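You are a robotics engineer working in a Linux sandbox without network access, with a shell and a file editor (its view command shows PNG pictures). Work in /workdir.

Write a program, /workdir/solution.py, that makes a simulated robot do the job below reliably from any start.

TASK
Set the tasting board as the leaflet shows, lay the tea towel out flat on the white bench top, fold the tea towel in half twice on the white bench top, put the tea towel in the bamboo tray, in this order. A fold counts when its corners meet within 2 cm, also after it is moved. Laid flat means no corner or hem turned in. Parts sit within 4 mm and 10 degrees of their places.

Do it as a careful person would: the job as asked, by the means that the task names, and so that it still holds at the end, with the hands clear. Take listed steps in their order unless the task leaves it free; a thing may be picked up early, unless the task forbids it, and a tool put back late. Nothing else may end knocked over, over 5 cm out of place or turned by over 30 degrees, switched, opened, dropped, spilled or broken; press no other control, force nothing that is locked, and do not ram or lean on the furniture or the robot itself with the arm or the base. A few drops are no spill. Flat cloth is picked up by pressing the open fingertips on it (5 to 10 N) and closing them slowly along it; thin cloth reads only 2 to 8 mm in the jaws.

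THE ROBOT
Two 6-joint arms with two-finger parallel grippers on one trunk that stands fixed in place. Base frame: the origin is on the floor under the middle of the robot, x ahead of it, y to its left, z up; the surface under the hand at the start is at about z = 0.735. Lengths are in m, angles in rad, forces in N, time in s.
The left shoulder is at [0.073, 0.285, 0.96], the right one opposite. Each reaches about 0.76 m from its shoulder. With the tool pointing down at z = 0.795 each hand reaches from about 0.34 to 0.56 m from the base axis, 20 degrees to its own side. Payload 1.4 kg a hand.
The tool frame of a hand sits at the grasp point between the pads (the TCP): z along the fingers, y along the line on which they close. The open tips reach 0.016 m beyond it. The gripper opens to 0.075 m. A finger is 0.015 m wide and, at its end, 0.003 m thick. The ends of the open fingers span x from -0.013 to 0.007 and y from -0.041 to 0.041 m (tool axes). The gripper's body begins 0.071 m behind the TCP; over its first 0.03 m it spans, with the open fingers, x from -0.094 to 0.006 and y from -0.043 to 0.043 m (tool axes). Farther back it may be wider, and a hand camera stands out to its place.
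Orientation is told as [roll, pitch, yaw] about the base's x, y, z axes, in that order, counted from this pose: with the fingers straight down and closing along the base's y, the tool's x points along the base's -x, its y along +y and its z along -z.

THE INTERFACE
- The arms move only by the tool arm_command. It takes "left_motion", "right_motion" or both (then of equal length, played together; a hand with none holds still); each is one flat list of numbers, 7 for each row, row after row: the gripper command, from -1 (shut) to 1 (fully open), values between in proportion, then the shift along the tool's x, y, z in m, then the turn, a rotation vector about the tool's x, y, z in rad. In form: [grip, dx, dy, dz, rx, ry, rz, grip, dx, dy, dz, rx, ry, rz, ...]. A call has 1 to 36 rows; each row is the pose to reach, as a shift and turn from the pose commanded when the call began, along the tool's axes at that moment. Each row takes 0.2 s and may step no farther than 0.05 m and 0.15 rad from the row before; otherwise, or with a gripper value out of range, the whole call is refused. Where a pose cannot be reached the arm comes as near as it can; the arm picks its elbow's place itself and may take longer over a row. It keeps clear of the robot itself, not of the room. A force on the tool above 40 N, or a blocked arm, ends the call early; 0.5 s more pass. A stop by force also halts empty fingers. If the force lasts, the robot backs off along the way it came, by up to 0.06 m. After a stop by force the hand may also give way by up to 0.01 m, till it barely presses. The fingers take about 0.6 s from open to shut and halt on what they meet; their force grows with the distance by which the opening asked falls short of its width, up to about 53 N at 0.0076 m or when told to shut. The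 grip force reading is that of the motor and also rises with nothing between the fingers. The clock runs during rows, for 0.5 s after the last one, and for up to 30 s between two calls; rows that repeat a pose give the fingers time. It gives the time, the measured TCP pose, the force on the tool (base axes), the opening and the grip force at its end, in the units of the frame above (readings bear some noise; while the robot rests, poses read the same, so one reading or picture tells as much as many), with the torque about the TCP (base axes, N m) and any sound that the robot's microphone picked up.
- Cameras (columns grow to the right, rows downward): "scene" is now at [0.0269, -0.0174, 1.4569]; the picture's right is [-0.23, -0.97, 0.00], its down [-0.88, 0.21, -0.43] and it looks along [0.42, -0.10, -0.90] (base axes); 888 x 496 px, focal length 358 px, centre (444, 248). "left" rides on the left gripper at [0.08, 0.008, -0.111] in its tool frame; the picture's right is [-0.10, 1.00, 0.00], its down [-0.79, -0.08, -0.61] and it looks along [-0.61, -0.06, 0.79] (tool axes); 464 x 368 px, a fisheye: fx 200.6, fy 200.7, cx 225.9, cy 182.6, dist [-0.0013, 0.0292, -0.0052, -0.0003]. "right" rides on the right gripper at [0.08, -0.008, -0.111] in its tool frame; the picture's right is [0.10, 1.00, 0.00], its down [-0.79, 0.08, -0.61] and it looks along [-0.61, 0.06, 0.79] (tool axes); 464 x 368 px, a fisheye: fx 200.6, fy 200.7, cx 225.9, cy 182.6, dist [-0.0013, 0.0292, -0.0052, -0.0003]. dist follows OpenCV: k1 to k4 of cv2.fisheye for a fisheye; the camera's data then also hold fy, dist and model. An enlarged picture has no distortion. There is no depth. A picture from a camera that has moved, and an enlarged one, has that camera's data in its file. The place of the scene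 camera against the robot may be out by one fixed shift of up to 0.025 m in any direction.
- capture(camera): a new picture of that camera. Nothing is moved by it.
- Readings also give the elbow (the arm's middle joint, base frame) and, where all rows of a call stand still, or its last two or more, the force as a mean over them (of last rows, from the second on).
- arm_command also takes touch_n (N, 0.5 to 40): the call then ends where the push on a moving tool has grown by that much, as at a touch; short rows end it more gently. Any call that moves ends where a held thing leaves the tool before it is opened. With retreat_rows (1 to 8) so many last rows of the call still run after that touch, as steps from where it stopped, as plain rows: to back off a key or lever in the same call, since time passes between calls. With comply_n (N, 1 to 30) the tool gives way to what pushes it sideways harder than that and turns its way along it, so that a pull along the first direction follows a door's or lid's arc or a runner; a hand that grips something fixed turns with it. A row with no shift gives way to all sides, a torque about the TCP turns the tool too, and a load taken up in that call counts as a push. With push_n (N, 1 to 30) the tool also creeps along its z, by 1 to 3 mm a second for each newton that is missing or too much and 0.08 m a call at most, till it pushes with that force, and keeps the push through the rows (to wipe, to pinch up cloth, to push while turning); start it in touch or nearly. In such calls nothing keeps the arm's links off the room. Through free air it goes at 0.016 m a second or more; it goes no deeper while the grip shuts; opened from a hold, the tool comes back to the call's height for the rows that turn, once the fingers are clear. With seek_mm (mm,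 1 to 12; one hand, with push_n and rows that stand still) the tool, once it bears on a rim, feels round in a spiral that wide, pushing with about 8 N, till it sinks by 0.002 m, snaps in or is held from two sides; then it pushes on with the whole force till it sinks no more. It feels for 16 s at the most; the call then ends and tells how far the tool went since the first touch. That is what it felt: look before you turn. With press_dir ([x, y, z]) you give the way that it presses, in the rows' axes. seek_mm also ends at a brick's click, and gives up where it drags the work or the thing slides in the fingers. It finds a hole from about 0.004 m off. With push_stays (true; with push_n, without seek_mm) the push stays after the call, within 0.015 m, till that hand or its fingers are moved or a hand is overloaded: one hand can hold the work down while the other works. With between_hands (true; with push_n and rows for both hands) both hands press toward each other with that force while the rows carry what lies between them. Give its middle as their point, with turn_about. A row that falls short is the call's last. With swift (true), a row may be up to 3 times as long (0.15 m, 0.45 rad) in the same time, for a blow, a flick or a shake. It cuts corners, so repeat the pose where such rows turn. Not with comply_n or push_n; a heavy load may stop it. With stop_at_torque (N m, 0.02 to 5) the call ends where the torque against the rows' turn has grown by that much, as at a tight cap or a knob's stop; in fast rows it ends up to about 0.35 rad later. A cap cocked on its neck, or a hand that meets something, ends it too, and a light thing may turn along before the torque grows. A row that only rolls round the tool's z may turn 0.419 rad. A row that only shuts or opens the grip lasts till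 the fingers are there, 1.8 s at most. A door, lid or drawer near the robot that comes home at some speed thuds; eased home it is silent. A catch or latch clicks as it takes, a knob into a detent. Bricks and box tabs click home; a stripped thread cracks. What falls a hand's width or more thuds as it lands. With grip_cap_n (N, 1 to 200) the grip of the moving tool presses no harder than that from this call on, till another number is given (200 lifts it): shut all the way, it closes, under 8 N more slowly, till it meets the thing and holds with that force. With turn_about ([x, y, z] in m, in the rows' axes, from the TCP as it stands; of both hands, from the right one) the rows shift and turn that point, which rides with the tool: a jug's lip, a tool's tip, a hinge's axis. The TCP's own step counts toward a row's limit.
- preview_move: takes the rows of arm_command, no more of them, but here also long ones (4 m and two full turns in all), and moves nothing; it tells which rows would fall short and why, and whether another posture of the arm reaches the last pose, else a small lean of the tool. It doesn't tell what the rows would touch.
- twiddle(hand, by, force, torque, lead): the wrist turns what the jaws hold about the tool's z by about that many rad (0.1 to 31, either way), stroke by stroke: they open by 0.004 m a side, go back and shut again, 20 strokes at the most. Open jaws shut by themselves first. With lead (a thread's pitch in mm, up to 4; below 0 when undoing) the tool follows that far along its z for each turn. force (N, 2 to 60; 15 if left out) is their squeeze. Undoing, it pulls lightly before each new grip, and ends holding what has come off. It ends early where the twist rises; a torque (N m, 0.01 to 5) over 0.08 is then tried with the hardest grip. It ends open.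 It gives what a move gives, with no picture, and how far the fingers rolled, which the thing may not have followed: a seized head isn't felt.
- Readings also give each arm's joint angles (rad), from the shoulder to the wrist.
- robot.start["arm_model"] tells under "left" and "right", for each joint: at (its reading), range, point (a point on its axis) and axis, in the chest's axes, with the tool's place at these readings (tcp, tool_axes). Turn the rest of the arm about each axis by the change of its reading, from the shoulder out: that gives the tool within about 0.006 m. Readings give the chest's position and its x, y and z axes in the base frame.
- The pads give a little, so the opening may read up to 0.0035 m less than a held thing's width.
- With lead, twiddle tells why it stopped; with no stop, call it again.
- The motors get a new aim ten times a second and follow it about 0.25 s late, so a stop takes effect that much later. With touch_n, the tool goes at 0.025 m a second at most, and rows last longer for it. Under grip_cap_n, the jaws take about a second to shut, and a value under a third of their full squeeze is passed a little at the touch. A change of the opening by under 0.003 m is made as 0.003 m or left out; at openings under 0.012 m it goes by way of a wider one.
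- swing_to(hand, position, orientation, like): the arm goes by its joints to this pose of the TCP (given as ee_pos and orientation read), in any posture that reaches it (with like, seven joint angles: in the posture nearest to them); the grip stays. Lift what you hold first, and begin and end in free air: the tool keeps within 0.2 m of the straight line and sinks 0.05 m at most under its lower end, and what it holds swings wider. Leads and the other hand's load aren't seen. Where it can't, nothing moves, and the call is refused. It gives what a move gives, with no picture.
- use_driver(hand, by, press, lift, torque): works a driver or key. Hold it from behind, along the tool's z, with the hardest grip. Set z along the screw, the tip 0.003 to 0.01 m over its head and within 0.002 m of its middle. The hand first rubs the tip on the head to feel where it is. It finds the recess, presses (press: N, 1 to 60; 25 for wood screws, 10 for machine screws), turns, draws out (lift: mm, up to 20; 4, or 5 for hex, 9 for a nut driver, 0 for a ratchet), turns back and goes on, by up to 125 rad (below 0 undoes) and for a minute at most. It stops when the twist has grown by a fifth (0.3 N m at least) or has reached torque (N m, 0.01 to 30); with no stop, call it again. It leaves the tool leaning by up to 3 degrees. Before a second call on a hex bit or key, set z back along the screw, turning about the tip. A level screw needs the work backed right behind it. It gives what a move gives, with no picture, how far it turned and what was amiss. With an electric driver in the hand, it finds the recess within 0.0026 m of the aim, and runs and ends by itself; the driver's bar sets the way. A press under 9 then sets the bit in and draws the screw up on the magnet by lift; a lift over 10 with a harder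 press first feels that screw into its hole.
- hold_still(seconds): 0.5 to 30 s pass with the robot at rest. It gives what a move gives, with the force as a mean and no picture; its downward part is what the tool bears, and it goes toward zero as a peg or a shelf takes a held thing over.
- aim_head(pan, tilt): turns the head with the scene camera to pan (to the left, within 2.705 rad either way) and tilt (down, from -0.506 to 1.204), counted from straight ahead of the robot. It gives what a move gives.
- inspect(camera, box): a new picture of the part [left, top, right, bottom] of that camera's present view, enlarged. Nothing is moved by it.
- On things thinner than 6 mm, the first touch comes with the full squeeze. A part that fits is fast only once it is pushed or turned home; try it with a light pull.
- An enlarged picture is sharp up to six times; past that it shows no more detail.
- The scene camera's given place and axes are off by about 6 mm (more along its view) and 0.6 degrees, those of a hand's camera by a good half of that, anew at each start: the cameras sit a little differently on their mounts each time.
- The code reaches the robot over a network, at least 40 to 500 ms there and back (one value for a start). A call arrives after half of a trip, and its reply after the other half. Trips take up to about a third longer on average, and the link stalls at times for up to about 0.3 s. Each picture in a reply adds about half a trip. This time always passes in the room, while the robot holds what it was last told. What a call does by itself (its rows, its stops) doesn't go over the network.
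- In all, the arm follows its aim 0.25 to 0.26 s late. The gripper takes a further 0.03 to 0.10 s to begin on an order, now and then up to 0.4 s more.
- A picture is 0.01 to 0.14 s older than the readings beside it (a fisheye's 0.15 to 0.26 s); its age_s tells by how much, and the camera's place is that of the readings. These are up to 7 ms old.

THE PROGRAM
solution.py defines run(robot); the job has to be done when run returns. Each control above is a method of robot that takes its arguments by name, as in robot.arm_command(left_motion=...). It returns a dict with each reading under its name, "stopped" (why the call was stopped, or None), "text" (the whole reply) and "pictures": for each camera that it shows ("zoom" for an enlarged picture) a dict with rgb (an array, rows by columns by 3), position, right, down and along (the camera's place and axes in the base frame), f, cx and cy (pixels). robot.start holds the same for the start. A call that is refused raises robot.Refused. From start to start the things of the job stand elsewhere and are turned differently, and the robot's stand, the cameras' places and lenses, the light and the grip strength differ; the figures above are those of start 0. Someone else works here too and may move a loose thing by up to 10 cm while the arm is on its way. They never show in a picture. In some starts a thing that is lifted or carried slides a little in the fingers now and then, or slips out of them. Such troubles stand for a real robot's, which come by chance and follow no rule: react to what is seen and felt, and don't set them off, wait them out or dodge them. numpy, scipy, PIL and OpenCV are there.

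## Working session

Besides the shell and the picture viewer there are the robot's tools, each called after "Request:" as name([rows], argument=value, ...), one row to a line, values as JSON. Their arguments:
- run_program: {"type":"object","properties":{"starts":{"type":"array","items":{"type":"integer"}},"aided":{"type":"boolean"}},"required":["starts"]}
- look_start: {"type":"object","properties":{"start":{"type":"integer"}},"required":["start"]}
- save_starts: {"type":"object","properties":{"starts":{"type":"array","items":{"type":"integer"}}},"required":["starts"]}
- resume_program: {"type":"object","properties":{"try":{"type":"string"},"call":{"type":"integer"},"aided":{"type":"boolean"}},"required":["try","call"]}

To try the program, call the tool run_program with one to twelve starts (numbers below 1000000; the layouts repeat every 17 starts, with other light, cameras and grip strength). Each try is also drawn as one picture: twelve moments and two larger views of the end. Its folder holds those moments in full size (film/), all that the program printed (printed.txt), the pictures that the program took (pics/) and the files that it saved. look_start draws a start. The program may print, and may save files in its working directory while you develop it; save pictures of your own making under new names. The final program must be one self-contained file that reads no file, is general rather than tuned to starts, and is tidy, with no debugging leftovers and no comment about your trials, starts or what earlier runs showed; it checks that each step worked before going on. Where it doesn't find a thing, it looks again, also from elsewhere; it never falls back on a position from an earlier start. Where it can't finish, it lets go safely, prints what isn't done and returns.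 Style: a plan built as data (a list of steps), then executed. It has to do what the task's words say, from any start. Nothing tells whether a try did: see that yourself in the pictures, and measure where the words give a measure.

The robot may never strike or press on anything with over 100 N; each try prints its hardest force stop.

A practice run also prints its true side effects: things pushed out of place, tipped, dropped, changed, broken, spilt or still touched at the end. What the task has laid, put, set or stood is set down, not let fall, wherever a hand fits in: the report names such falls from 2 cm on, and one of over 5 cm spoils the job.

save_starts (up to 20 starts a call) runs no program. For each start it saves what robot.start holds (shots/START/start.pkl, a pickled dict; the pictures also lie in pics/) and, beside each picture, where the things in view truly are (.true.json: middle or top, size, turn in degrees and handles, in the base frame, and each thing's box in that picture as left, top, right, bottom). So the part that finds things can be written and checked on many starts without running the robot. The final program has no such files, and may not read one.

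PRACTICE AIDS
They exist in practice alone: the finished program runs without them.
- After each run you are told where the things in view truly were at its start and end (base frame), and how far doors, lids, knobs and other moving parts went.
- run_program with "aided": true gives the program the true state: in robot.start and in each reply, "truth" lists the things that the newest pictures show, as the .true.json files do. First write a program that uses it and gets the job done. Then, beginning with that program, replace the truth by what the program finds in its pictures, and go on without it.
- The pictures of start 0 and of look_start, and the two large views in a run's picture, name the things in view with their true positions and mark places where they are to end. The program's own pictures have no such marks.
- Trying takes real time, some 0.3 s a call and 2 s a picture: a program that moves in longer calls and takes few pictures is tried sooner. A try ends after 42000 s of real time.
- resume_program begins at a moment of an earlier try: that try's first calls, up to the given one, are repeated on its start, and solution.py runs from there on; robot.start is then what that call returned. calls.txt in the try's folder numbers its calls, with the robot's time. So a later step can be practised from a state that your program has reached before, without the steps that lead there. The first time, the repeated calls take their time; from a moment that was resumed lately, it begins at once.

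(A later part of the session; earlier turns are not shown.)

```bash
cd /workdir; cat src/j_towel.py
```

```text
# ---------------------------------------------------------------- laying the towel out flat

INSET = 0.011  # how far inside the towel's edge the fingertips stand
CORNER_OPENINGS, HEM_OPENING = (0.048, 0.041), 0.043
DIP = 0.025  # how much the hand tilts so that the finger which gathers the cloth bears on it
STRIP = 0.024  # how far from the hem the outer fingers stand when the towel is taken by it
SWEEP = 0.07  # the pace at which a hanging hem meets the bench, so that it bends away behind even if it is curled
SKIM = 0.05  # how much the hand tilts so that the finger which irons a corner passes just over the towel
SPLAY = 0.028  # how far the fingers go inward as they come down on a raised hem
LEAST_APART = 0.16  # how far the hands keep apart while the towel hangs from them
FAR_SIDE, NEAR_SIDE = 1, 3


def look_at_towel(job, layers=1):
    view = job.survey()
    points = cloth_points(view, job.bench)
    close = job.rig.zoom("scene", view, np.concatenate([points + 0.03 * way for way in (*np.eye(3), *-np.eye(3))]))
    dbg("TRUE", "look")
    return Cloth(close, points, BENCH_Z + 0.001 * layers)


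def border_of(corners):
    return np.concatenate([np.linspace(a, b, 6, endpoint=False) for a, b in zip(corners, np.roll(corners, -1, 0))])


def choose_place(job):
    """The pose for the flat towel that has the most room round it and its corners in easy reach."""
    room, half = Room(job.blocks()), TOWEL_SIDE / 2
    rim = border_of(SQUARE * half)
    run_up = np.linspace([half + 0.07, -half], [half + 0.07, half], 6)

    def cost(place):
        border, corners = place(lifted(rim, 0.0)), place(lifted(SQUARE * half, 0.0))
        reach = norm((corners - [shoulder(hand) for hand in ("right", "right", "left", "left")])[:, :2])
        shortfalls = [0.08 - room.distance(border).min(), 0.04 - room.distance(place(lifted(run_up, 0.0))).min(),
                      0.06 + beyond_edge(job.bench, BENCH_HALF, corners).max(), 0.3 - corners[:, 0].min(),
                      reach.max() - 0.52, 0.1 * abs(place.yaw)]
        return np.maximum(shortfalls, 0) ** 2 @ [1.5, 0.5, 2, 1, 1, 1]

    return min((upright([x, y, BENCH_Z], yaw) for x in np.arange(0.36, 0.52, 0.01) for y in np.arange(-0.2, 0.4, 0.015)
                for yaw in np.arange(-4, 5) * 0.1), key=cost)


def corner_nips(cloth, opening, point, along_edge, along_side):
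    """The nips with the outer finger in a corner, from the directions of the edge to be held and of the other one."""
    outer, nips, side = cloth.inset(point, INSET), [], np.sign(cross(along_edge, along_side))
    for angle in np.arange(-1, 8) * np.pi / 12 + 0.05:
        inward = heading(bearing(along_edge) + side * angle)
        if cloth.depth_at(outer + np.outer([0.5, 1], opening * inward)).min() > 0.6 * INSET:
            nips.append(Nip(outer + opening / 2 * inward, -inward, opening, 0.9 * abs(angle - np.pi / 4), opening / 2, DIP))
    return nips


def pair_worth(cloth, a, b):
    """How likely two corners, b next along the outline from a, are the ends of one hem."""
    apart = norm(a.point - b.point)
    length = min(apart / TOWEL_SIDE, 1.0) if apart < 1.12 * TOWEL_SIDE else 0.3
    return (a.trust + 0.1) * (b.trust + 0.1) * length / (1 + min(cloth.bow(a, b) / 0.04, 1.5))


def choose_corners(job, cloth, opening, doubt):
    """Pinches at the two corners that promise to open the towel most; None if no two are in reach.

    Doubt mixes the choice up."""
    corners = [corner._replace(trust=corner.trust * math.exp(doubt * job.chance.normal())) for corner in cloth.corners()]
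    pairs = sorted(itertools.permutations(corners, 2), key=lambda pair: -pair_worth(cloth, *pair))
    best = (0.0, None)
    for a, b in pairs[:14]:
        worth = pair_worth(cloth, a, b)
        if worth < best[0]:
            break
        nips = [corner_nips(cloth, opening, a.point, a.ahead, a.back), corner_nips(cloth, opening, b.point, b.back, b.ahead)]
        for hands, edge in ((("left", "right"), a.point - b.point), (("right", "left"), b.point - a.point)):
            turn = abs(wrap(bearing(edge) - np.pi / 2))
            pinches = plan_pinches(job, dict(zip(hands, nips))) if turn < 1.75 else None
            merit = worth * np.clip(ease_of(pinches) + 0.5 - 0.25 * turn, 0.05, 1.0)
            if pinches and merit > best[0] and can_pinch(job, pinches):
                best = (merit, pinches, a.trust, b.trust)
    dbg("pair", best[0], *best[2:], *[(h, p.nip.spot.round(3).tolist(), round(tool_yaw(p.tool), 2), round(p.ease, 2)) for h, p in (best[1] or {}).items()])
    return best[1]


def bring_round(job, cloth):
    """Slides the towel to its place, and turns its most promising hem toward the robot."""
    pairs = list(itertools.permutations(cloth.corners(), 2))
    a, b = max(pairs, key=lambda pair: pair_worth(cloth, *pair)) if pairs else (None, None)
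    turn = np.clip(wrap(job.place.yaw + np.pi / 2 - bearing(a.point - b.point)), -1.4, 1.4) if pairs else 0.0
    turn += 0.3 * job.chance.normal()
    slide_towel(job, cloth, 3, [(share * turn, job.place.p[:2]) for share in (1.0, 0.8)])


def held_edge(points):
    """The middle between the hands' points, and the way from the right one to the left one."""
    return (points["left"] + points["right"]) / 2, (points["left"] - points["right"])[:2]


def side_by_side(job, middles, edge, axes):
    """Ways for the hands that hold the ends of an edge; they turn toward parallel where they would come too close."""
    room, ways = Room(job.blocks(tray_open=True)), {hand: [] for hand in SIDES}
    toe = {hand: wrap(bearing(R[:, 1]) - bearing(edge)) for hand, R in axes.items()}
    for middle in middles:
        trials = ({hand: holding_at(job, room, hand, middle + side / 2 * at(edge, 0), rot(-UP * share * toe[hand]) @ axes[hand])[1]
                   for hand, side in SIDES.items()} for share in (0.0, 0.25, 0.5, 0.75, 1.0))
        tried = []
        for poses in trials:
            tried.append((arms_gap(poses, HOLDING_BALLS), poses))
            if tried[-1][0] > 0.008:
                break
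        for hand, pose in max(tried, key=lambda trial: trial[0])[1].items():
            ways[hand].append(pose)
    return ways


def lift_by_edge(job, pinches, high, turn):
    """Lifts the held edge till its middle is at a point, turning it on the way; gives the hands' axes there."""
    middle, edge = held_edge({hand: tips_of(job.rig.pose(hand)) for hand in SIDES})
    ways = {hand: [] for hand in SIDES}
    for share, rise in ((0.05, 0.25), (0.25, 0.6), (0.6, 0.9), (1.0, 1.0)):
        spin, point = rot(UP * turn * share), middle + (high - middle) * [share, share, rise]
        apart = max(norm(edge), min(norm(edge) + 0.12 * rise, LEAST_APART))
        step = side_by_side(job, [point], spin @ at(apart * unit(edge), 0), {hand: spin @ pinches[hand].tool.R for hand in SIDES})
        ways = {hand: way + step[hand] for hand, way in ways.items()}
    haul(job, ways)
    return {hand: way[-1].R for hand, way in ways.items()}


def hang_up(job, cloth, pinches):
    """Lifts the towel by two corners and stretches it between them over its place.

    Gives the turn that this took, and how far the hands are apart."""
    rig, place = job.rig, job.place
    pinch(job, cloth, pinches, 7.0, 0.005)
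    _, edge = held_edge({hand: tips_of(rig.pose(hand)) for hand in SIDES})
    turn, high = wrap(bearing(place.R[:, 1]) - bearing(edge)), at(place.p, BENCH_Z + 1.08 * TOWEL_SIDE)
    axes, apart = lift_by_edge(job, pinches, high, turn), max(norm(edge), LEAST_APART)
    for wanted in np.arange(apart + 0.012, 1.4 * TOWEL_SIDE, 0.02):
        haul(job, side_by_side(job, [high], wanted * place.R[:, 1], axes), pace=0.01)
        apart = norm(tips_of(rig.pose("left")) - tips_of(rig.pose("right")))
        if wanted - apart > 0.012:
            break
    dbg("TRUE", "hung", apart)
    return turn, max(apart - 0.003, LEAST_APART)


def trail_down(job, pinches, turn, apart, goal, way, length):
    """Lays the hanging towel down, going this way, till the fingertips are at a goal with so much of it behind them."""
    room, end = Room(job.blocks()), goal[2] - BENCH_Z
    axes = {hand: rot(UP * turn) @ tool_axes(tool_yaw(pinches[hand].tool), 0.1) for hand in SIDES}
    for run_up in length + np.arange(0.065, 0.01, -0.01):
        steps = ((run_up, length + 0.035), (run_up - 0.1, length - 0.035), (0.45 * length + 0.01, 0.45 * length + 0.01),
                 (0.04, end + 0.015), (0.0, end))
        ways = side_by_side(job, [at(goal - back * way, BENCH_Z + rise) for back, rise in steps], apart * job.place.R[:, 1], axes)
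        if min(room.gap(poses[0], HOLDING_BALLS) for poses in ways.values()) > 0.012:
            break
    haul(job, {hand: poses[:1] for hand, poses in ways.items()}, pace=0.02)
    job.rig.grip(SIDES, 0.0, rows=5)
    dbg("TRUE", "ready", [job.rig.pose(h).R[:, 2].round(2).tolist() for h in SIDES])
    haul(job, {hand: poses[1:] for hand, poses in ways.items()}, pace=[SWEEP, 0.045, 0.035, 0.02], turn=0.25)
    dbg("TRUE", "laid")


def lay_out(job, cloth, pinches, inset):
    """Lifts the towel by two corners, so far inside them, and lays it down again with the same face up."""
    middle, edge = held_edge({hand: each.nip.spot for hand, each in pinches.items()})
    way, opening = job.place.R[:, 0] * np.sign(cross(edge, cloth.middle - middle)), pinches["left"].nip.opening
    turn, apart = hang_up(job, cloth, pinches)
    outward = np.mean([rot(UP * turn) @ at(each.nip.way, 0) for each in pinches.values()], 0)
    length = TOWEL_SIDE - inset - opening * np.clip(outward @ way, 0, 1)
    back = job.chance.choice(V["backs"])
    dbg("BACK", back)
    onward = 0.012 + back / 2
    goal = job.place.p + (length - TOWEL_SIDE / 2 - onward) * way + (inset + 0.004 + back) * UP
    trail_down(job, pinches, turn, apart, goal, way, length)
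    smooth_out(job, SIDES, opening, onward * way[:2], back)


def hem_pinches(job, cloth, square):
    """Pinches at both ends of the near hem that close across it, and how far the outer fingers are from it."""
    middles, hem = middles_of(square), unit(square[3] - square[0])
    out = unit(middles[NEAR_SIDE] - middles[FAR_SIDE])
    for inset in (STRIP, STRIP + 0.014):
        spot = cloth.edge_toward(square.mean(0), out) - (inset + HEM_OPENING / 2) * out
        reach = {hand: min(norm(cloth.edge_toward(finger, side * hem) - finger)
                           for finger in spot + np.outer([-0.5, 0.5], HEM_OPENING * out)) for hand, side in SIDES.items()}
        nips = {hand: [Nip(spot + (reach[hand] - by) * side * hem, out, HEM_OPENING, 15 * (by - INSET), HEM_OPENING / 2, DIP)
                       for by in (INSET, INSET + 0.015)] for hand, side in SIDES.items()}
        pinches = checked_pinches(job, nips) if min(reach.values()) > 0.11 else None
        if pinches:
            return pinches, inset
    return None, None


def turn_over(job, cloth, pinches, inset):
    """Lifts the towel by its near hem and lays it down the other way up, so that what was tucked under lies on top."""
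    way, length = job.place.R[:, 0], TOWEL_SIDE - inset - HEM_OPENING
    near = job.place(lifted(SQUARE[[0, 3]] * TOWEL_SIDE / 2, 0.0))
    closer = np.clip(min(-0.01 - beyond_edge(job.bench, BENCH_HALF, near).max(), near[:, 0].min() - 0.255), 0, 0.06)
    goal = job.place.p + (length - TOWEL_SIDE / 2 - closer) * way + 0.009 * UP
    trail_down(job, pinches, *hang_up(job, cloth, pinches), goal, way, length)
    release(job, {hand: 0.02 * way for hand in SIDES}, 0.02)
    job.turned_over = True


def iron(job, cloth, gap):
    """Pins the towel with one finger, strokes outward over a curled-up corner with the other and presses it flat."""
    rig, wide, narrow = job.rig, 0.072, 0.012
    size = max(gap.size, 0.012)
    end = gap.point - max(V["iron_end"], 2 * size - 0.052) * gap.way
    pinches = easiest_pinch(job, [Nip(end - wide / 2 * way, way, wide, abs(angle), (wide - narrow) / 2, -SKIM)
                                  for angle in (-0.4, -0.2, 0.0, 0.2, 0.4) for way in [heading(bearing(gap.way) + angle)]])
    for hand, (ease, nip, tool) in (pinches or {}).items():
        start = nip._replace(spot=nip.spot - nip.slide * nip.way, opening=narrow)
        press_on(job, cloth, {hand: Pinch(ease, start, when_shut(nip, tool))}, 6.0, 0.004)
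        sweep(rig, {hand: nip.slide * nip.way}, wide, 12)
        dbg("TRUE", "stroked", job.hand_view(hand) and 0)
        now = rig.pose(hand)
        push_on(rig, {hand: [tips_at(tips_of(now), rot(at((SKIM + V["dip"]) * across(nip.way), 0)) @ now.R)]}, turn=0.03, press=7.0)
        dbg("TRUE", "ironed", job.hand_view(hand) and 0)
        span, arch = V["crimp"]
        for opening, outer_moves in ((span, False), (arch, True), (span + 0.004, True)):
            sweep(rig, {hand: (opening - rig.opening[hand]) / 2 * nip.way * (1 if outer_moves else -1)}, opening, 8)
            dbg("TRUE", "crimp", job.hand_view(hand) and 0)
        lift_off(job, [hand])


def pull_hem(job, cloth, gap):
    """Pins the towel with one hand; the other comes down on a raised hem with an inward stroke that splays it, and pulls."""
    rig, out = job.rig, at(gap.way, 0)
    crest = job.scene.on_level(job.scene.project(at(gap.point - gap.size * gap.way, BENCH_Z)), BENCH_Z + 0.012)[:2]
    half = ((gap.point - crest) @ gap.way + SPLAY - 0.012) / 2
    pull = [Nip(crest + (half - SPLAY) * gap.way, across(gap.way), FULL_OPENING)]
    pin = [Nip(gap.point - 0.25 * gap.way, heading(bearing(across(gap.way)) + angle), FULL_OPENING, 0.3 * abs(angle))
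           for angle in (-0.8, -0.4, 0.0, 0.4, 0.8)]
    puller = max(SIDES, key=lambda hand: ease_of(plan_pinches(job, {hand: pull, OTHER[hand]: pin})))
    pinches = checked_pinches(job, {puller: pull, OTHER[puller]: pin})
    if not pinches:
        return
    down = {hand: each.tool.shifted(-half * out * (hand == puller)) for hand, each in pinches.items()}
    come_over(job, cloth, pinches)
    for hand in SIDES:
        above = down[hand].shifted(0.021 * UP + SPLAY * out * (hand == puller))
        push_on(rig, {hand: [above]}, pace=0.012)
        sight_close(job, hand, cloth, pinches[hand].nip.spot, 0.002)
        rig.settle(hand, above)
    dbg("TRUE", "above", puller, (rig.pose(puller).p - down[puller].p) * 1e3)
    push_on(rig, {hand: [pose] for hand, pose in down.items()}, pace=0.004, then_press=7.0)
    dbg("TRUE", "splayed", (rig.pose(puller).p - down[puller].p) * 1e3)
    push_on(rig, {puller: [rig.pose(puller).shifted(free_stroke(job, puller, 2 * half * gap.way, FULL_OPENING))]},
            pace=0.005, press=7.0)
    dbg("TRUE", "pulled", (rig.pose(puller).p - down[puller].p) * 1e3, 2e3 * half, [rig.state[h + "_contact_force"] for h in SIDES])
    lift_off(job, SIDES)


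def flaws_among(gaps, leeway):
    """The gaps, by number, that tell of a corner or a hem that is turned in."""
    return {number: gap for number, gap in enumerate(gaps)
            if gap.size > (0.014 if number < 4 else 0.01) + leeway or gap.cut > 0.009 + leeway}


def mend(job, cloth, flaws, tried):
    """Pulls out a hem or irons a corner, unless that was tried without gain; False if there is nothing to try.

    tried holds, by a flaw's number, how large it was at the last try."""
    for number, gap in sorted(flaws.items(), key=lambda flaw: (flaw[0] < 4, -flaw[1].size)):
        size = gap.cut if number < 4 else gap.size
        if 0.008 < size < tried.get(number, 0.045) - 0.004:
            tried[number] = size
            dbg("MEND", number, size)
            (iron if number < 4 else pull_hem)(job, cloth, gap)
            return True
    return False


def take_from_tray(job, cloth):
    """Lifts the towel off the tray, and sets it down in its place."""
    middle = cloth.inset(cloth.middle, min(0.05, 0.9 * cloth.depth.max())) if cloth.depth_at(cloth.middle) < 0.04 else cloth.middle
    nips = [Nip(middle, heading(angle), 0.066) for angle in np.arange(4) * np.pi / 4]
    pinches = max((plan_pinches(job, {hand: nips}, tray_open=True) for hand in SIDES), key=ease_of)
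    if not pinches:
        raise Trouble("no hand can take the towel from the tray")
    pinch(job, cloth, pinches, 9.0, 0.01, 8)
    haul(job, along(job, {hand: [at(middle, BENCH_Z + rise) for rise in (0.1, 0.3)] for hand in pinches},
                    {hand: each.tool.R for hand, each in pinches.items()}))
    put_cloth_down(job, list(pinches))


def spread(job):
    """Lays the towel out flat: by two corners till it is open, then by a hem, over and back, till nothing is turned in."""
    for hand in SIDES:
        tune(job, hand)
    job.folds, tried = [], {}
    while job.has_time():
        cloth, job.place, turned = look_at_towel(job), choose_place(job), job.turned_over
        pinches, action = None, lay_out if turned else turn_over
        if job.tray and np.mean(beyond_edge(job.tray, TRAY_HALF, lifted(cloth.line, BENCH_Z)) < 0) > 0.4:
            dbg("LAY", "from_tray", 0)
            take_from_tray(job, cloth)
            continue
        if cloth.area > (0.65 if turned else 0.8) * TOWEL_SIDE ** 2:
            square = cloth.square(job.place.yaw, FAR_SIDE if turned else None)
            gaps = cloth.gaps(square)
            flaws, worst = flaws_among(gaps, min(0.0001 * job.lays, 0.002)), max(gap.size for gap in gaps)
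            dbg("GAPS", turned, *[f"{g.size * 1e3:.0f}/{g.cut * 1e3:.0f}" for g in gaps[:4]], *["|" + ",".join(f"{g.size * 1e3:.0f}" for g in gaps[k:k + 3]) for k in (4, 7, 10, 13)], cloth.area / TOWEL_SIDE ** 2)
            if not flaws:
                return
            if turned:
                flaws = {number: gap for number, gap in flaws.items() if number in (0, 3)}
            if (worst < 0.05 or turned) and mend(job, cloth, flaws, tried):
                continue
            if worst < (0.11 if turned else 0.06) and max(job.misses.values()) % 4 < 3:
                pinches, inset = hem_pinches(job, cloth, square)
        if not pinches:
            opening, doubt = CORNER_OPENINGS[job.lays % 2], 0.1 * min(job.lays, 4)
            action, pinches, inset = lay_out, choose_corners(job, cloth, opening, doubt), INSET
        dbg("LAY", action.__name__, inset if pinches else "bring round")
        job.lays, tried = job.lays + 1, {}
        if pinches:
            action(job, cloth, pinches, inset)
        else:
            bring_round(job, cloth)
    raise Undone("the towel doesn't come out flat")


def put_cloth_down(job, hands):
    """Lowers whatever these hands still hold of the towel onto the bench, and lets it go."""
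    rig = job.rig
    holding = [hand for hand in hands if rig.width(hand) > 0.35 * LAYER and rig.pose(hand).p[2] > BENCH_Z + 0.05]
    if len(holding) == 1:
        empty = OTHER[holding[0]]
        rig.grip([empty], 0.036)
        job.park([empty])
    if holding:
        tips = {hand: tips_of(rig.pose(hand)) for hand in holding}
        middle = sum(tips.values()) / len(tips)
        over = at(job.place.p + 0.05 * job.place.R[:, 0], max(middle[2], BENCH_Z + 0.1))
        down = at(job.place.p - 0.07 * job.place.R[:, 0], BENCH_Z + 0.02)
        points = {hand: [p + at(tip - middle, 0) for p in (over, (over + down) / 2, down)] for hand, tip in tips.items()}
        push_on(rig, along(job, points, {hand: tool_axes(tool_yaw(rig.pose(hand)), 0.1) for hand in holding}))
    holding = holding or hands
    if all(hand in job.outer and rig.pose(hand).p[2] < BENCH_Z + 0.06 for hand in holding):
        smooth_out(job, holding, HEM_OPENING, np.zeros(2))
    else:
        release(job, {hand: np.zeros(2) for hand in holding}, 0.036)
```

```bash
cd /workdir; cat src/k_folds.py src/z_plan.py; cat dev/x2.py dev/hook.py dev/variants.py
```

```text
# ---------------------------------------------------------------- folding the towel and putting it away

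TILT = 0.8  # how far the fingers point back as they lay a crease down

# How a fold is made: the layers that it starts from; for both ends of its crease, the pinch's opening and how far inside
# the outline it is; the opening at which the fingers stop pressing, their force and their leeway; how far the hems hang
# over the bench, and how high the fingertips end.
Fold = namedtuple("Fold", "layers openings insets gathered force within clear end")
FIRST_FOLD = Fold(1, (0.039, 0.039), (0.009, 0.009), 0.012, 7.0, 0.002, 0.035, 0.005)
SECOND_FOLD = Fold(2, (0.039, 0.067), (0.018, 0.018), 0.012, 10.0, 0.002, 0.035, 0.007)

# Where the held towel is to be: the place of the fingertips' middle, its turn since it was taken, and the fingers' tilt.
Stage = namedtuple("Stage", "point turn tilt")


def middle_of(pinches):
    return np.mean([each.nip.spot for each in pinches.values()], 0)


def held_poses(job, room, pinches, stage):
    """By hand, the strain and the pose at a stage."""
    spin, middle, widest = rot(UP * stage.turn), middle_of(pinches), max(each.nip.opening for each in pinches.values())
    points = {hand: stage.point + spin @ at(each.nip.spot - middle, 0) + (widest - each.nip.opening) / 2 * rot(1.7 * stage.tilt) @ UP
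              for hand, each in pinches.items()}
    return {hand: holding_at(job, room, hand, points[hand], rot(stage.tilt) @ spin @ each.tool.R) for hand, each in pinches.items()}


def move_held(job, pinches, stages, pace=0.02, turn=0.11):
    room = Room(job.blocks(tray_open=True))
    poses = [held_poses(job, room, pinches, stage) for stage in stages]
    haul(job, {hand: [each[hand][1] for each in poses] for hand in pinches}, pace=pace, turn=turn)


def laying_stages(fold, goal, way, turn):
    """The stages that trail the doubled towel down, going this way, till the fingertips are at the goal."""
    length, tilt = (TOWEL_SIDE - max(fold.openings)) / 2, TILT * np.cross(UP, way)
    steps = ((0.2, length + fold.clear, 0.0), (0.1, length + fold.clear - 0.07, 0.3), (0.062, 0.05, 0.75),
             (0.03, fold.end + 0.012, 1.0), (0.015, fold.end + 0.002, 1.0), (0.0, fold.end, 1.0))
    return [Stage(at(goal - back * way[:2], BENCH_Z + rise), turn, share * tilt) for back, rise, share in steps]


def choose_lay(job, fold, pinches, width, way, turn, goals):
    """The stages for the goal, among these with their costs, that has most room for the towel and suits the arms best."""
    solid, room, best = Room(job.blocks()), Room(job.blocks(tray_open=True)), (np.inf, None)

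    def crowding(goal):
        corners = np.array([goal + ahead * way[:2] + side * width / 2 * across(way)
                            for ahead, side in ((0.025, -1), (0.025, 1), (-0.2, 1), (-0.2, -1))])
        border = lifted(border_of(corners), BENCH_Z)
        return 30 * (max(0.035 - solid.distance(border).min(), 0) + max(0.03 + beyond_edge(job.bench, BENCH_HALF, border).max(), 0))

    for cost, goal in sorted(((cost + crowding(goal), goal) for cost, goal in goals), key=lambda option: option[0]):
        if cost >= best[0]:
            break
        stages = laying_stages(fold, goal, way, turn)
        checks = ((stages[0], 0.3), (stages[-1], 1.0), (stages[-1]._replace(point=stages[-1].point + 0.04 * way), 0.5))
        for stage, weight in checks:
            strains, poses = zip(*held_poses(job, room, pinches, stage).values())
            cost += weight * sum(strains) + 40 * max(0.015 - arms_gap(dict(zip(pinches, poses)), HOLDING_BALLS), 0)
        best = min(best, (cost, stages), key=lambda option: option[0])
    dbg("lay plan", best[0], best[1][-1].point, way, turn)
    return best[1]


def fold_by_crease(job, cloth, fold, pinches, stages, way):
    """Lifts the towel by the line of its crease, so that the halves hang together, and trails them down."""
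    first, level = stages[0], np.zeros(3)
    start, top = at(middle_of(pinches), BENCH_Z), at(middle_of(pinches), first.point[2])
    pinch(job, cloth, pinches, fold.force, fold.within, fold.layers)
    move_held(job, pinches, [Stage(start + share * (top - start), 0.0, level) for share in (0.3, 0.65, 1.0)])
    dbg("TRUE", "hung", [job.hand_view(hand) and 0 for hand in pinches])
    move_held(job, pinches, [Stage(top + share * (first.point - top), share * first.turn, level) for share in (0.33, 0.66, 1.0)])
    job.rig.call("hold_still", seconds=1.0)
    dbg("TRUE", "ready")
    move_held(job, pinches, stages[1:], [SWEEP, 0.035, 0.02, 0.012, 0.012], 0.25)
    dbg("TRUE", "laid", [job.rig.pose(h).R[:, 2].round(2).tolist() for h in pinches])
    slip_out(job, pinches, [0.045 * way + 0.006 * UP], 0.01 + 0.002 * fold.layers)
    job.folds.append(way[:2])


def crease_nips(fold, ends):
    """By hand, the nips on the line between two points of the outline."""
    line = unit(ends[1] - ends[0])
    hands = ("right", "left") if line[1] > 0 else ("left", "right")
    return {hand: [Nip(end + side * inset * line, across(line), opening, gathered=fold.gathered)]
            for hand, end, side, inset, opening in zip(hands, ends, (1, -1), fold.insets, fold.openings)}


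def fold_across(job, cloth, fold, ends):
    """Folds the towel along the line through two points, and lays it down with the crease toward the robot."""
    middle, line = ends.mean(0), unit(ends[1] - ends[0])
    ends = [cloth.edge_toward(middle, side * line) for side in (-1, 1)]
    pinches, way = checked_pinches(job, crease_nips(fold, ends)), -job.place.R[:, 0]
    if not pinches:
        return False
    dbg("crease pinches", *[(h, p.nip.spot.round(3).tolist(), p.tool.R[:, 2].round(2).tolist(), round(tool_yaw(p.tool), 2), round(p.ease, 2)) for h, p in pinches.items()])
    goals = [(3 * norm(np.subtract(offset, [-0.02, 0])), job.place([*offset, 0])[:2])
             for offset in itertools.product(np.arange(-0.06, 0.03, 0.015), np.arange(-0.04, 0.07, 0.02))]
    turn = wrap(2 * (bearing(way) - bearing(across(line)))) / 2
    fold_by_crease(job, cloth, fold, pinches, choose_lay(job, fold, pinches, TOWEL_SIDE / fold.layers, way, turn, goals), way)
    return True


def fold_once(job):
    cloth = look_at_towel(job)
    square = cloth.square(job.place.yaw)
    if flaws_among(cloth.gaps(square), 0.006):
        raise Undone("the towel doesn't lie flat")
    ends = middles_of(square)[[0, 2]]
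    if not fold_across(job, cloth, FIRST_FOLD._replace(**V["f1"]), ends):
        slide_towel(job, cloth, 1, [(wrap(job.place.yaw + np.pi / 2 - bearing(ends[1] - ends[0])), job.place.p[:2])])
        raise Trouble("the towel had to be moved within reach")


def look_at_folded(job):
    """Checks that the towel lies as the folds should have left it.

    Gives the towel, its outline's corners, the number of the side that is the last crease, and the way out across that."""
    cloth = look_at_towel(job, 2 * len(job.folds))
    quad = cloth.quad()
    crease = np.argmax(-np.array([across(side) for side in unit(np.roll(quad, -1, 0) - quad)]) @ job.folds[-1])
    job.folds[-1] = -across(unit(quad[crease - 3] - quad[crease]))
    sides = np.roll(sides_of(quad), -crease)
    wanted = TOWEL_SIDE * np.array([1.0, 0.5, 1.0, 0.5] if len(job.folds) == 1 else [0.5] * 4)
    dbg("FOLDED", len(job.folds), sides, sides_of(cloth.box()), cloth.misses(np.roll(quad, -crease, 0)), cloth.area / TOWEL_SIDE ** 2)
    if np.abs(sides - wanted).max() > V["neat"]:
        raise Undone("the corners of the folded towel don't meet")
    return cloth, quad, crease, job.folds[-1]


def press_crease(job):
    """Presses the fingertips on the first crease, which the fold leaves standing up."""
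    cloth, quad, crease, out = look_at_folded(job)
    for share in (0.21, 0.79):
        spot = quad[crease] + share * (quad[crease - 3] - quad[crease]) - V["crease_in"] * out
        pinches = easiest_pinch(job, [Nip(spot, across(out), FULL_OPENING)])
        if pinches:
            press_on(job, cloth, pinches, 9.0, 0.01, 2)
            job.rig.call("hold_still", seconds=V["hold"])
            lift_off(job, pinches)


def turn_lengthwise(job):
    """Slides the doubled towel to where both hands can take its middle, with an end toward the robot."""
    cloth, _, _, out = look_at_folded(job)

    def ease(spot):
        offset, angle = spot
        middle, line = job.place([*offset, 0])[:2], heading(job.place.yaw + np.pi / 2 + angle)
        ends = middle + np.outer([-1, 1], TOWEL_SIDE / 4 * line)
        return ease_of(plan_pinches(job, crease_nips(SECOND_FOLD, ends))) - 2 * norm(offset) - 0.3 * abs(angle)

    offset, angle = max(itertools.product(itertools.product((-0.025, 0.0, 0.025), (-0.03, 0.0, 0.03)), (-0.3, 0.0, 0.3)), key=ease)
    turns = wrap(job.place.yaw + angle + np.array([-0.5, 0.5]) * np.pi - bearing(out))
    dbg("lengthwise", offset, angle)
    slide_towel(job, cloth, 2, [(turn, job.place([*offset, 0])[:2]) for turn in turns if abs(turn) < 2.2])


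def fold_again(job):
    cloth, quad, crease, out = look_at_folded(job)
    ends = middles_of(quad)[[crease, crease - 2]]
    if abs(out @ job.place.R[:2, 0]) > 0.55 or not fold_across(job, cloth, SECOND_FOLD._replace(**V["f2"]), ends):
        turn_lengthwise(job)
        raise Trouble("the towel had to be moved within reach")


def into_tray(job):
    """The way along one of the tray's sides that leads from the towel's place into it."""
    ways = heading(job.tray.yaw + np.arange(4) * np.pi / 2)
    return ways[np.argmax(ways @ (job.tray.p - job.place.p)[:2])]


def turn_to_tray(job):
    """Slides the folded towel in front of the tray, with its last crease toward it."""
    cloth, _, _, out = look_at_folded(job)
    way = into_tray(job)
    slide_towel(job, cloth, 4, [(wrap(bearing(way) - bearing(out)), job.tray.p[:2] - (TRAY_HALF[0] + 0.12 + TOWEL_SIDE / 4) * way)])


def scoop(job, cloth, pinches, out):
    """Slides the lower finger of a tilted hand in under the folded towel's crease, and shuts the other one on it."""
    rig, opening = job.rig, 0.03
    (hand, each), = pinches.items()
    start = Stage(at(each.nip.spot + 0.045 * out[:2], BENCH_Z + 0.001), 0.0, TILT * np.cross(UP, out))
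    shut = held_poses(job, Room(job.blocks(tray_open=True)), pinches, start)[hand][1]
    wide = shut.shifted(upper_side(shut) * opening / 2)
    job.come_to({hand: wide.shifted(0.04 * UP)}, opening)
    for height in (0.02, 0.008):
        sight_cloth(job, hand, cloth, each.nip.spot, [0.007, 0.007, 0.003])
        rig.settle(hand, wide.shifted(height * UP))
    rig.settle(hand, wide.shifted(-0.004 * UP), sink=True, press=4.0)
    dbg("TRUE", "down", (rig.pose(hand).p - wide.p) * 1e3, rig.state[hand + "_contact_force"])
    rig.offset[hand] = rig.offset[hand] + (wide.p[2] - rig.pose(hand).p[2]) * UP
    for forward in (0.0, 0.02, V["under"]):
        push_on(rig, {hand: [wide.shifted(V["hover"] * UP - forward * out)]}, pace=0.006)
        dbg("TRUE", "round", (rig.pose(hand).p - wide.p) * 1e3, rig.state[hand + "_contact_force"])
    dbg("view", job.hand_view(hand) and 0)
    now = rig.pose(hand)
    push_on(rig, {hand: [now.shifted(-upper_side(now) * opening / 2)]}, opening=0.0, pace=0.003)
    rig.grip([hand], 0.0, rows=2, grip_cap_n=200)
    dbg("TRUE", "shut")
    if rig.width(hand) < 0.35 * LAYER:
        raise Trouble("the fingers didn't get round the folded towel")


def put_in_tray(job):
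    """Takes the folded towel by its last crease and draws it low over the rim into the tray."""
    cloth, quad, crease, out = look_at_folded(job)
    way, out, edge = at(into_tray(job), 0), at(out, 0), middles_of(quad)[crease]
    pinches = plan_pinches(job, {"left": [Nip(edge - 0.028 * out[:2], out[:2], 0.03)]}) if way @ out > 0.8 else None
    if not pinches:
        turn_to_tray(job)
        raise Trouble("the towel had to be moved within reach")
    scoop(job, cloth, pinches, out)
    now, turn, tilt = tips_of(job.rig.pose("left")), wrap(bearing(way) - bearing(out)), TILT * np.cross(UP, way)
    aside = (now[:2] - cloth.box().mean(0)) @ across(out)
    goal = at(job.tray.p[:2] + (TOWEL_SIDE / 4 - 0.005) * way[:2] + aside * across(way), TRAY_FLOOR_Z + 0.007)
    rim = at(goal - 0.185 * way, BENCH_Z + V["over"])
    move_held(job, pinches, [Stage(now + (rim - now) * [0.4, 0.4, 0.7], turn / 2, rot(-UP * turn / 2) @ tilt),
                             Stage(rim, turn, tilt), Stage(rim + 0.11 * way, turn, tilt),
                             Stage(goal - 0.02 * way + 0.018 * UP, turn, 0.8 * tilt), Stage(goal, turn, 0.6 * tilt)], 0.012)
    dbg("TRUE", "laid")
    slip_out(job, pinches, [0.012 * way + 0.012 * UP, 0.025 * way + 0.04 * UP], 0.014)


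def check_tray(job):
    cloth, _, _, out = look_at_folded(job)
    dbg("TRAY", job.tray.inverse()(lifted(cloth.box(), 0))[:, :2].round(3).tolist())
    if beyond_edge(job.tray, TRAY_HALF, lifted(cloth.line, BENCH_Z)).max() > -0.005:
        slide_towel(job, cloth, 8, [(wrap(4 * (job.tray.yaw - bearing(out))) / 4, job.tray.p[:2])])
        raise Trouble("the towel had to be moved off the tray's rim")
# ---------------------------------------------------------------- the plan

def get_ready(job):
    with contextlib.suppress(Trouble, AttributeError):
        job.rig.call("aim_head", pan=0.0, tilt=1.05)
    job.survey()


def finish(job):
    job.park()


def let_go_safely(job):
    """Sets down what the hands hold and lifts them clear."""
    rig = job.rig
    shut = [hand for hand in SIDES if hand not in job.held and rig.opening[hand] < 0.001]
    if job.place and shut:
        put_cloth_down(job, shut)
    for hand in SIDES:
        if hand in job.held and rig.width(hand) > job.held[hand].kind.width - 0.008:
            kind, held = job.held[hand]
            now = rig.pose(hand) @ held
            spots = [p for p in free_spots(job, kind) if rig.slack(hand, tool_for(job, hand, Pose(p, now.R))) > 0.3]
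            stand_on_bench(job, hand, upright(min(spots, key=lambda p: norm(p - now.p), default=at(now.p, BENCH_Z)), now.yaw))
        job.held.pop(hand, None)
        if rig.pose(hand).p[2] < 0.885:
            rig.grip([hand], min(max(rig.width(hand) + 0.01, rig.opening[hand]), FULL_OPENING))
            rig.move({hand: job.rising(hand)})


# A step is tried so many times. Where it finds the work before it undone, the plan goes back to the step named by redo.
Step = namedtuple("Step", "name action arguments tries redo", defaults=((), 3, None))
SPREAD = "lay the towel out flat"
SET_BOARD = [Step(f"put the {seat.name} in its place", place_part, (seat,), 8) for seat in SEATS]
PLAN = [
    Step("look the bench over", get_ready),
    *SET_BOARD,
    Step(SPREAD, spread, tries=40),
    Step("fold the towel in half", fold_once, redo=SPREAD),
    Step("press the crease flat", press_crease, redo=SPREAD),
    Step("turn the towel lengthwise", turn_lengthwise, redo=SPREAD),
    Step("fold the towel in half again", fold_again, redo=SPREAD),
    Step("turn the towel to the tray", turn_to_tray, redo=SPREAD),
    Step("put the towel in the tray", put_in_tray, tries=4, redo=SPREAD),
    Step("check the towel in the tray", check_tray, redo=SPREAD),
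    Step("check the board", check_board),
    *SET_BOARD,
    Step("take the hands clear", finish),
]
FRESH_STARTS = 6
MISHAPS = (Trouble, LookupError, ValueError, cv2.error)  # a picture that shows too little can leave nothing to reckon with


def carry_out(job, step):
    for _ in range(step.tries):
        try:
            step.action(job, *step.arguments)
            return True
        except MISHAPS as trouble:
            dbg("BUG" if not isinstance(trouble, Trouble) else "", "" if isinstance(trouble, Trouble) else _tb.format_exc())
            print(f"{step.name}: {trouble}")
            with contextlib.suppress(*MISHAPS):
                let_go_safely(job)
            if isinstance(trouble, Undone):
                break
    return False


def run(robot):
    job, names = Job(robot), [step.name for step in PLAN]
    number, fresh_starts = 0, FRESH_STARTS
    while number < len(PLAN):
        step = PLAN[number]
        dbg("STEP", step.name)
        if carry_out(job, step):
            number += 1
        elif step.redo and fresh_starts:
            number, fresh_starts = names.index(step.redo), fresh_starts - 1
        else:
            print("Not done:", "; ".join(names[number:]))
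            return
    print("Done.")
import os
START=int(os.getcwd().rsplit('start',1)[1].split('_')[0]) if 'start' in os.getcwd() else 0
RUN=int(os.path.basename(os.getcwd())[:3]) if 'start' in os.getcwd() else 0
V=dict(crease_in=0.005,last=True,rows=12,press2=0.0,peek=False,rise=0.0,hold=1.0,dip=0.03,crimp=(0.042,0.022),iron_end=0.005,backs=(0.006,0.025),neat=0.025,under=0.045,hover=0.004,over=0.048,folds=[],f1={},f2={},tea=True,skip=0,stop=99,limit=8500,spare=1500,redo=6)
VARIANTS={}
exec(open('/workdir/dev/variants.py').read())
V.update(VARIANTS.get(START,{})); V.update(VARIANTS.get(('run',RUN),{}))
class TimeUp(Exception): pass
_look=look_at_towel
def look_at_towel(job,layers=1):
    c=_look(job,layers)
    if 'start' in os.getcwd() and _time.time()-_S['t0']>V['limit']: raise TimeUp
    return c
def mismatch():
    t=_towel()
    if not t: return None,np.zeros(6,int)
    C=np.array(t['own_corners']); return t,(np.sort(norm(C[:,None]-C)[np.triu_indices(4,1)])*1000).round().astype(int)
def report(job,name,ok):
    if ok and name in('fold_once','fold_again'): _look(job,2*len(job.folds))
    t,d=mismatch()
    if t:
        z=(np.array(t['own_corners'])[:,2]*1000-735).round().astype(int)
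        txt=f"{name[:7]} {'' if ok else 'FAILED'} {t.get('lies_open')} {z if name=='spread' else d[:2] if d[-1]>200 else d[-3:]} L{job.lays} t{_time.time()-_S['t0']:.0f}"
        print(txt) if name in('spread','fold_once','fold_again','check_tray') else dbg('PRINT',txt)
    return d
def main(robot):
    job=Job(robot); dbg('V',START,V); number=0; redo=V['redo']; names=[s.name for s in PLAN]
    while number<len(PLAN) and number<=V['stop']:
        step=PLAN[number]
        if step.action is place_part and not V['tea']: number+=1; continue
        dbg('STEP',step.name)
        try:
            ok=carry_out(job,step)
            d=report(job,step.action.__name__,ok) if 5<number<14 else None
        except TimeUp: print('time up in',step.name,job.lays); break
        except Exception: print('BUG',_tb.format_exc()[-300:]); dbg(_tb.format_exc()); ok=False
        if ok and step.action is fold_once and d[1]>30: ok=False
        if step.action is check_board: dbg('BOARD',list(job.placed)); len(job.placed)<5 and print('board',list(job.placed)); ok=False
        if ok or step.action is place_part: number+=1
        elif number and redo and _time.time()-_S['t0']<V['limit']-V['spare']: redo-=1; number=6; job.lays=0
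        else: break
import time as _time, pickle as _pickle, traceback as _tb
np.set_printoptions(precision=3,suppress=True,linewidth=200)
_log=open('dbg.txt','w'); _S=dict(n=0,rig=None,t0=_time.time(),views=[])
def _towel():
    t=[x for x in _S.get('truth') or [] if x['name']=='tea towel' and 'own_corners' in x]; return t[0] if t else None
def dbg(*a):
    if a and isinstance(a[0],str) and a[0]=='TRUE':
        t=_towel(); r=_S['rig']
        if not t: return
        C=np.array(t['own_corners']); _S.setdefault('marks',[]).append(dict(n=_S['n'],tag=a[1],C=C,open=t.get('lies_open'),top=t['top_z'],tools={h:tuple(r.pose(h)) for h in SIDES},w={h:r.width(h) for h in SIDES}))
        a=a+(t.get('lies_open'),t['top_z'],(C*1000).round().astype(int).tolist(),*[(h[0],(tips_of(r.pose(h))*1000).round().astype(int).tolist(),round(r.width(h)*1000,1)) for h in SIDES if r.pose(h).p[0]>0.1])
    r=_S['rig']; t=r.state.get('clock',0) if r else 0
    print(f"{_S['n']:4d} {t:6.1f}",*[np.round(x,4) if isinstance(x,(float,np.ndarray,np.floating)) else x for x in a],file=_log,flush=True)
_call=Rig.call
def _c(self,tool,**k):
    _S['rig']=self; r=_call(self,tool,**k); _S['n']+=1
    if _S['n']==1: _S['t0']=_time.time()
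    if tool=='arm_command':
        _S.setdefault('calls',[]).append(dict(n=_S['n'],k=k,aim={h:tuple(self.aim[h]) for h in SIDES},st={a:b for a,b in r.items() if a not in('pictures','truth')}))
        if r['stopped'] or 'out of reach' in r['text']: dbg('STOP',(r['stopped'] or '')[:80],*[(h[0],self.pose(h).p.round(3).tolist(),r[h+'_contact_force']) for h in SIDES],'gap %.3f'%arms_gap({h:self.reading(h) for h in SIDES},hand_balls(0.03)))
    if r.get('truth') is not None: _S['truth']=r['truth']
    return r
Rig.call=_c
_view=Rig.view
def _v(self,camera,picture,white=None):
    v=_view(self,camera,picture,white)
    _S['views'].append(dict(n=_S['n'],cam=camera,pic={k:(cv2.imencode('.png',x)[1] if k=='rgb' else x) for k,x in picture.items()},white=v.white,pose=tuple(v.pose),truth=_S.get('truth'),tools={h:tuple(self.pose(h)) for h in SIDES},state={k:x for k,x in self.state.items() if k not in('pictures','text','truth','arm_model')}))
    return v
Rig.view=_v
_print=print
def print(*a,**k):
    if 'file' not in k:
        dbg('PRINT',*a)
        if str(a[0]).startswith('lay the towel out flat:'): return
    _print(*a,**k)
_run=run
def run(robot):
    try: globals().get('main',_run)(robot)
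    except Exception:
        dbg(_tb.format_exc()); _print(_tb.format_exc()[-600:])
    finally:
        _pickle.dump(_S['views'],open('views.pkl','wb')); _pickle.dump(_S.get('marks',[]),open('marks.pkl','wb')); _pickle.dump(_S.get('calls',[]),open('calls.pkl','wb')); _print('real',int(_time.time()-_S['t0']),'clock',_S['rig'].state.get('clock'),'calls',_S['n'])
if START%2: V['f1']=dict(openings=(0.043,0.043),gathered=0.0)
VARIANTS={172:dict(stop=3),192:dict(stop=5)}
```

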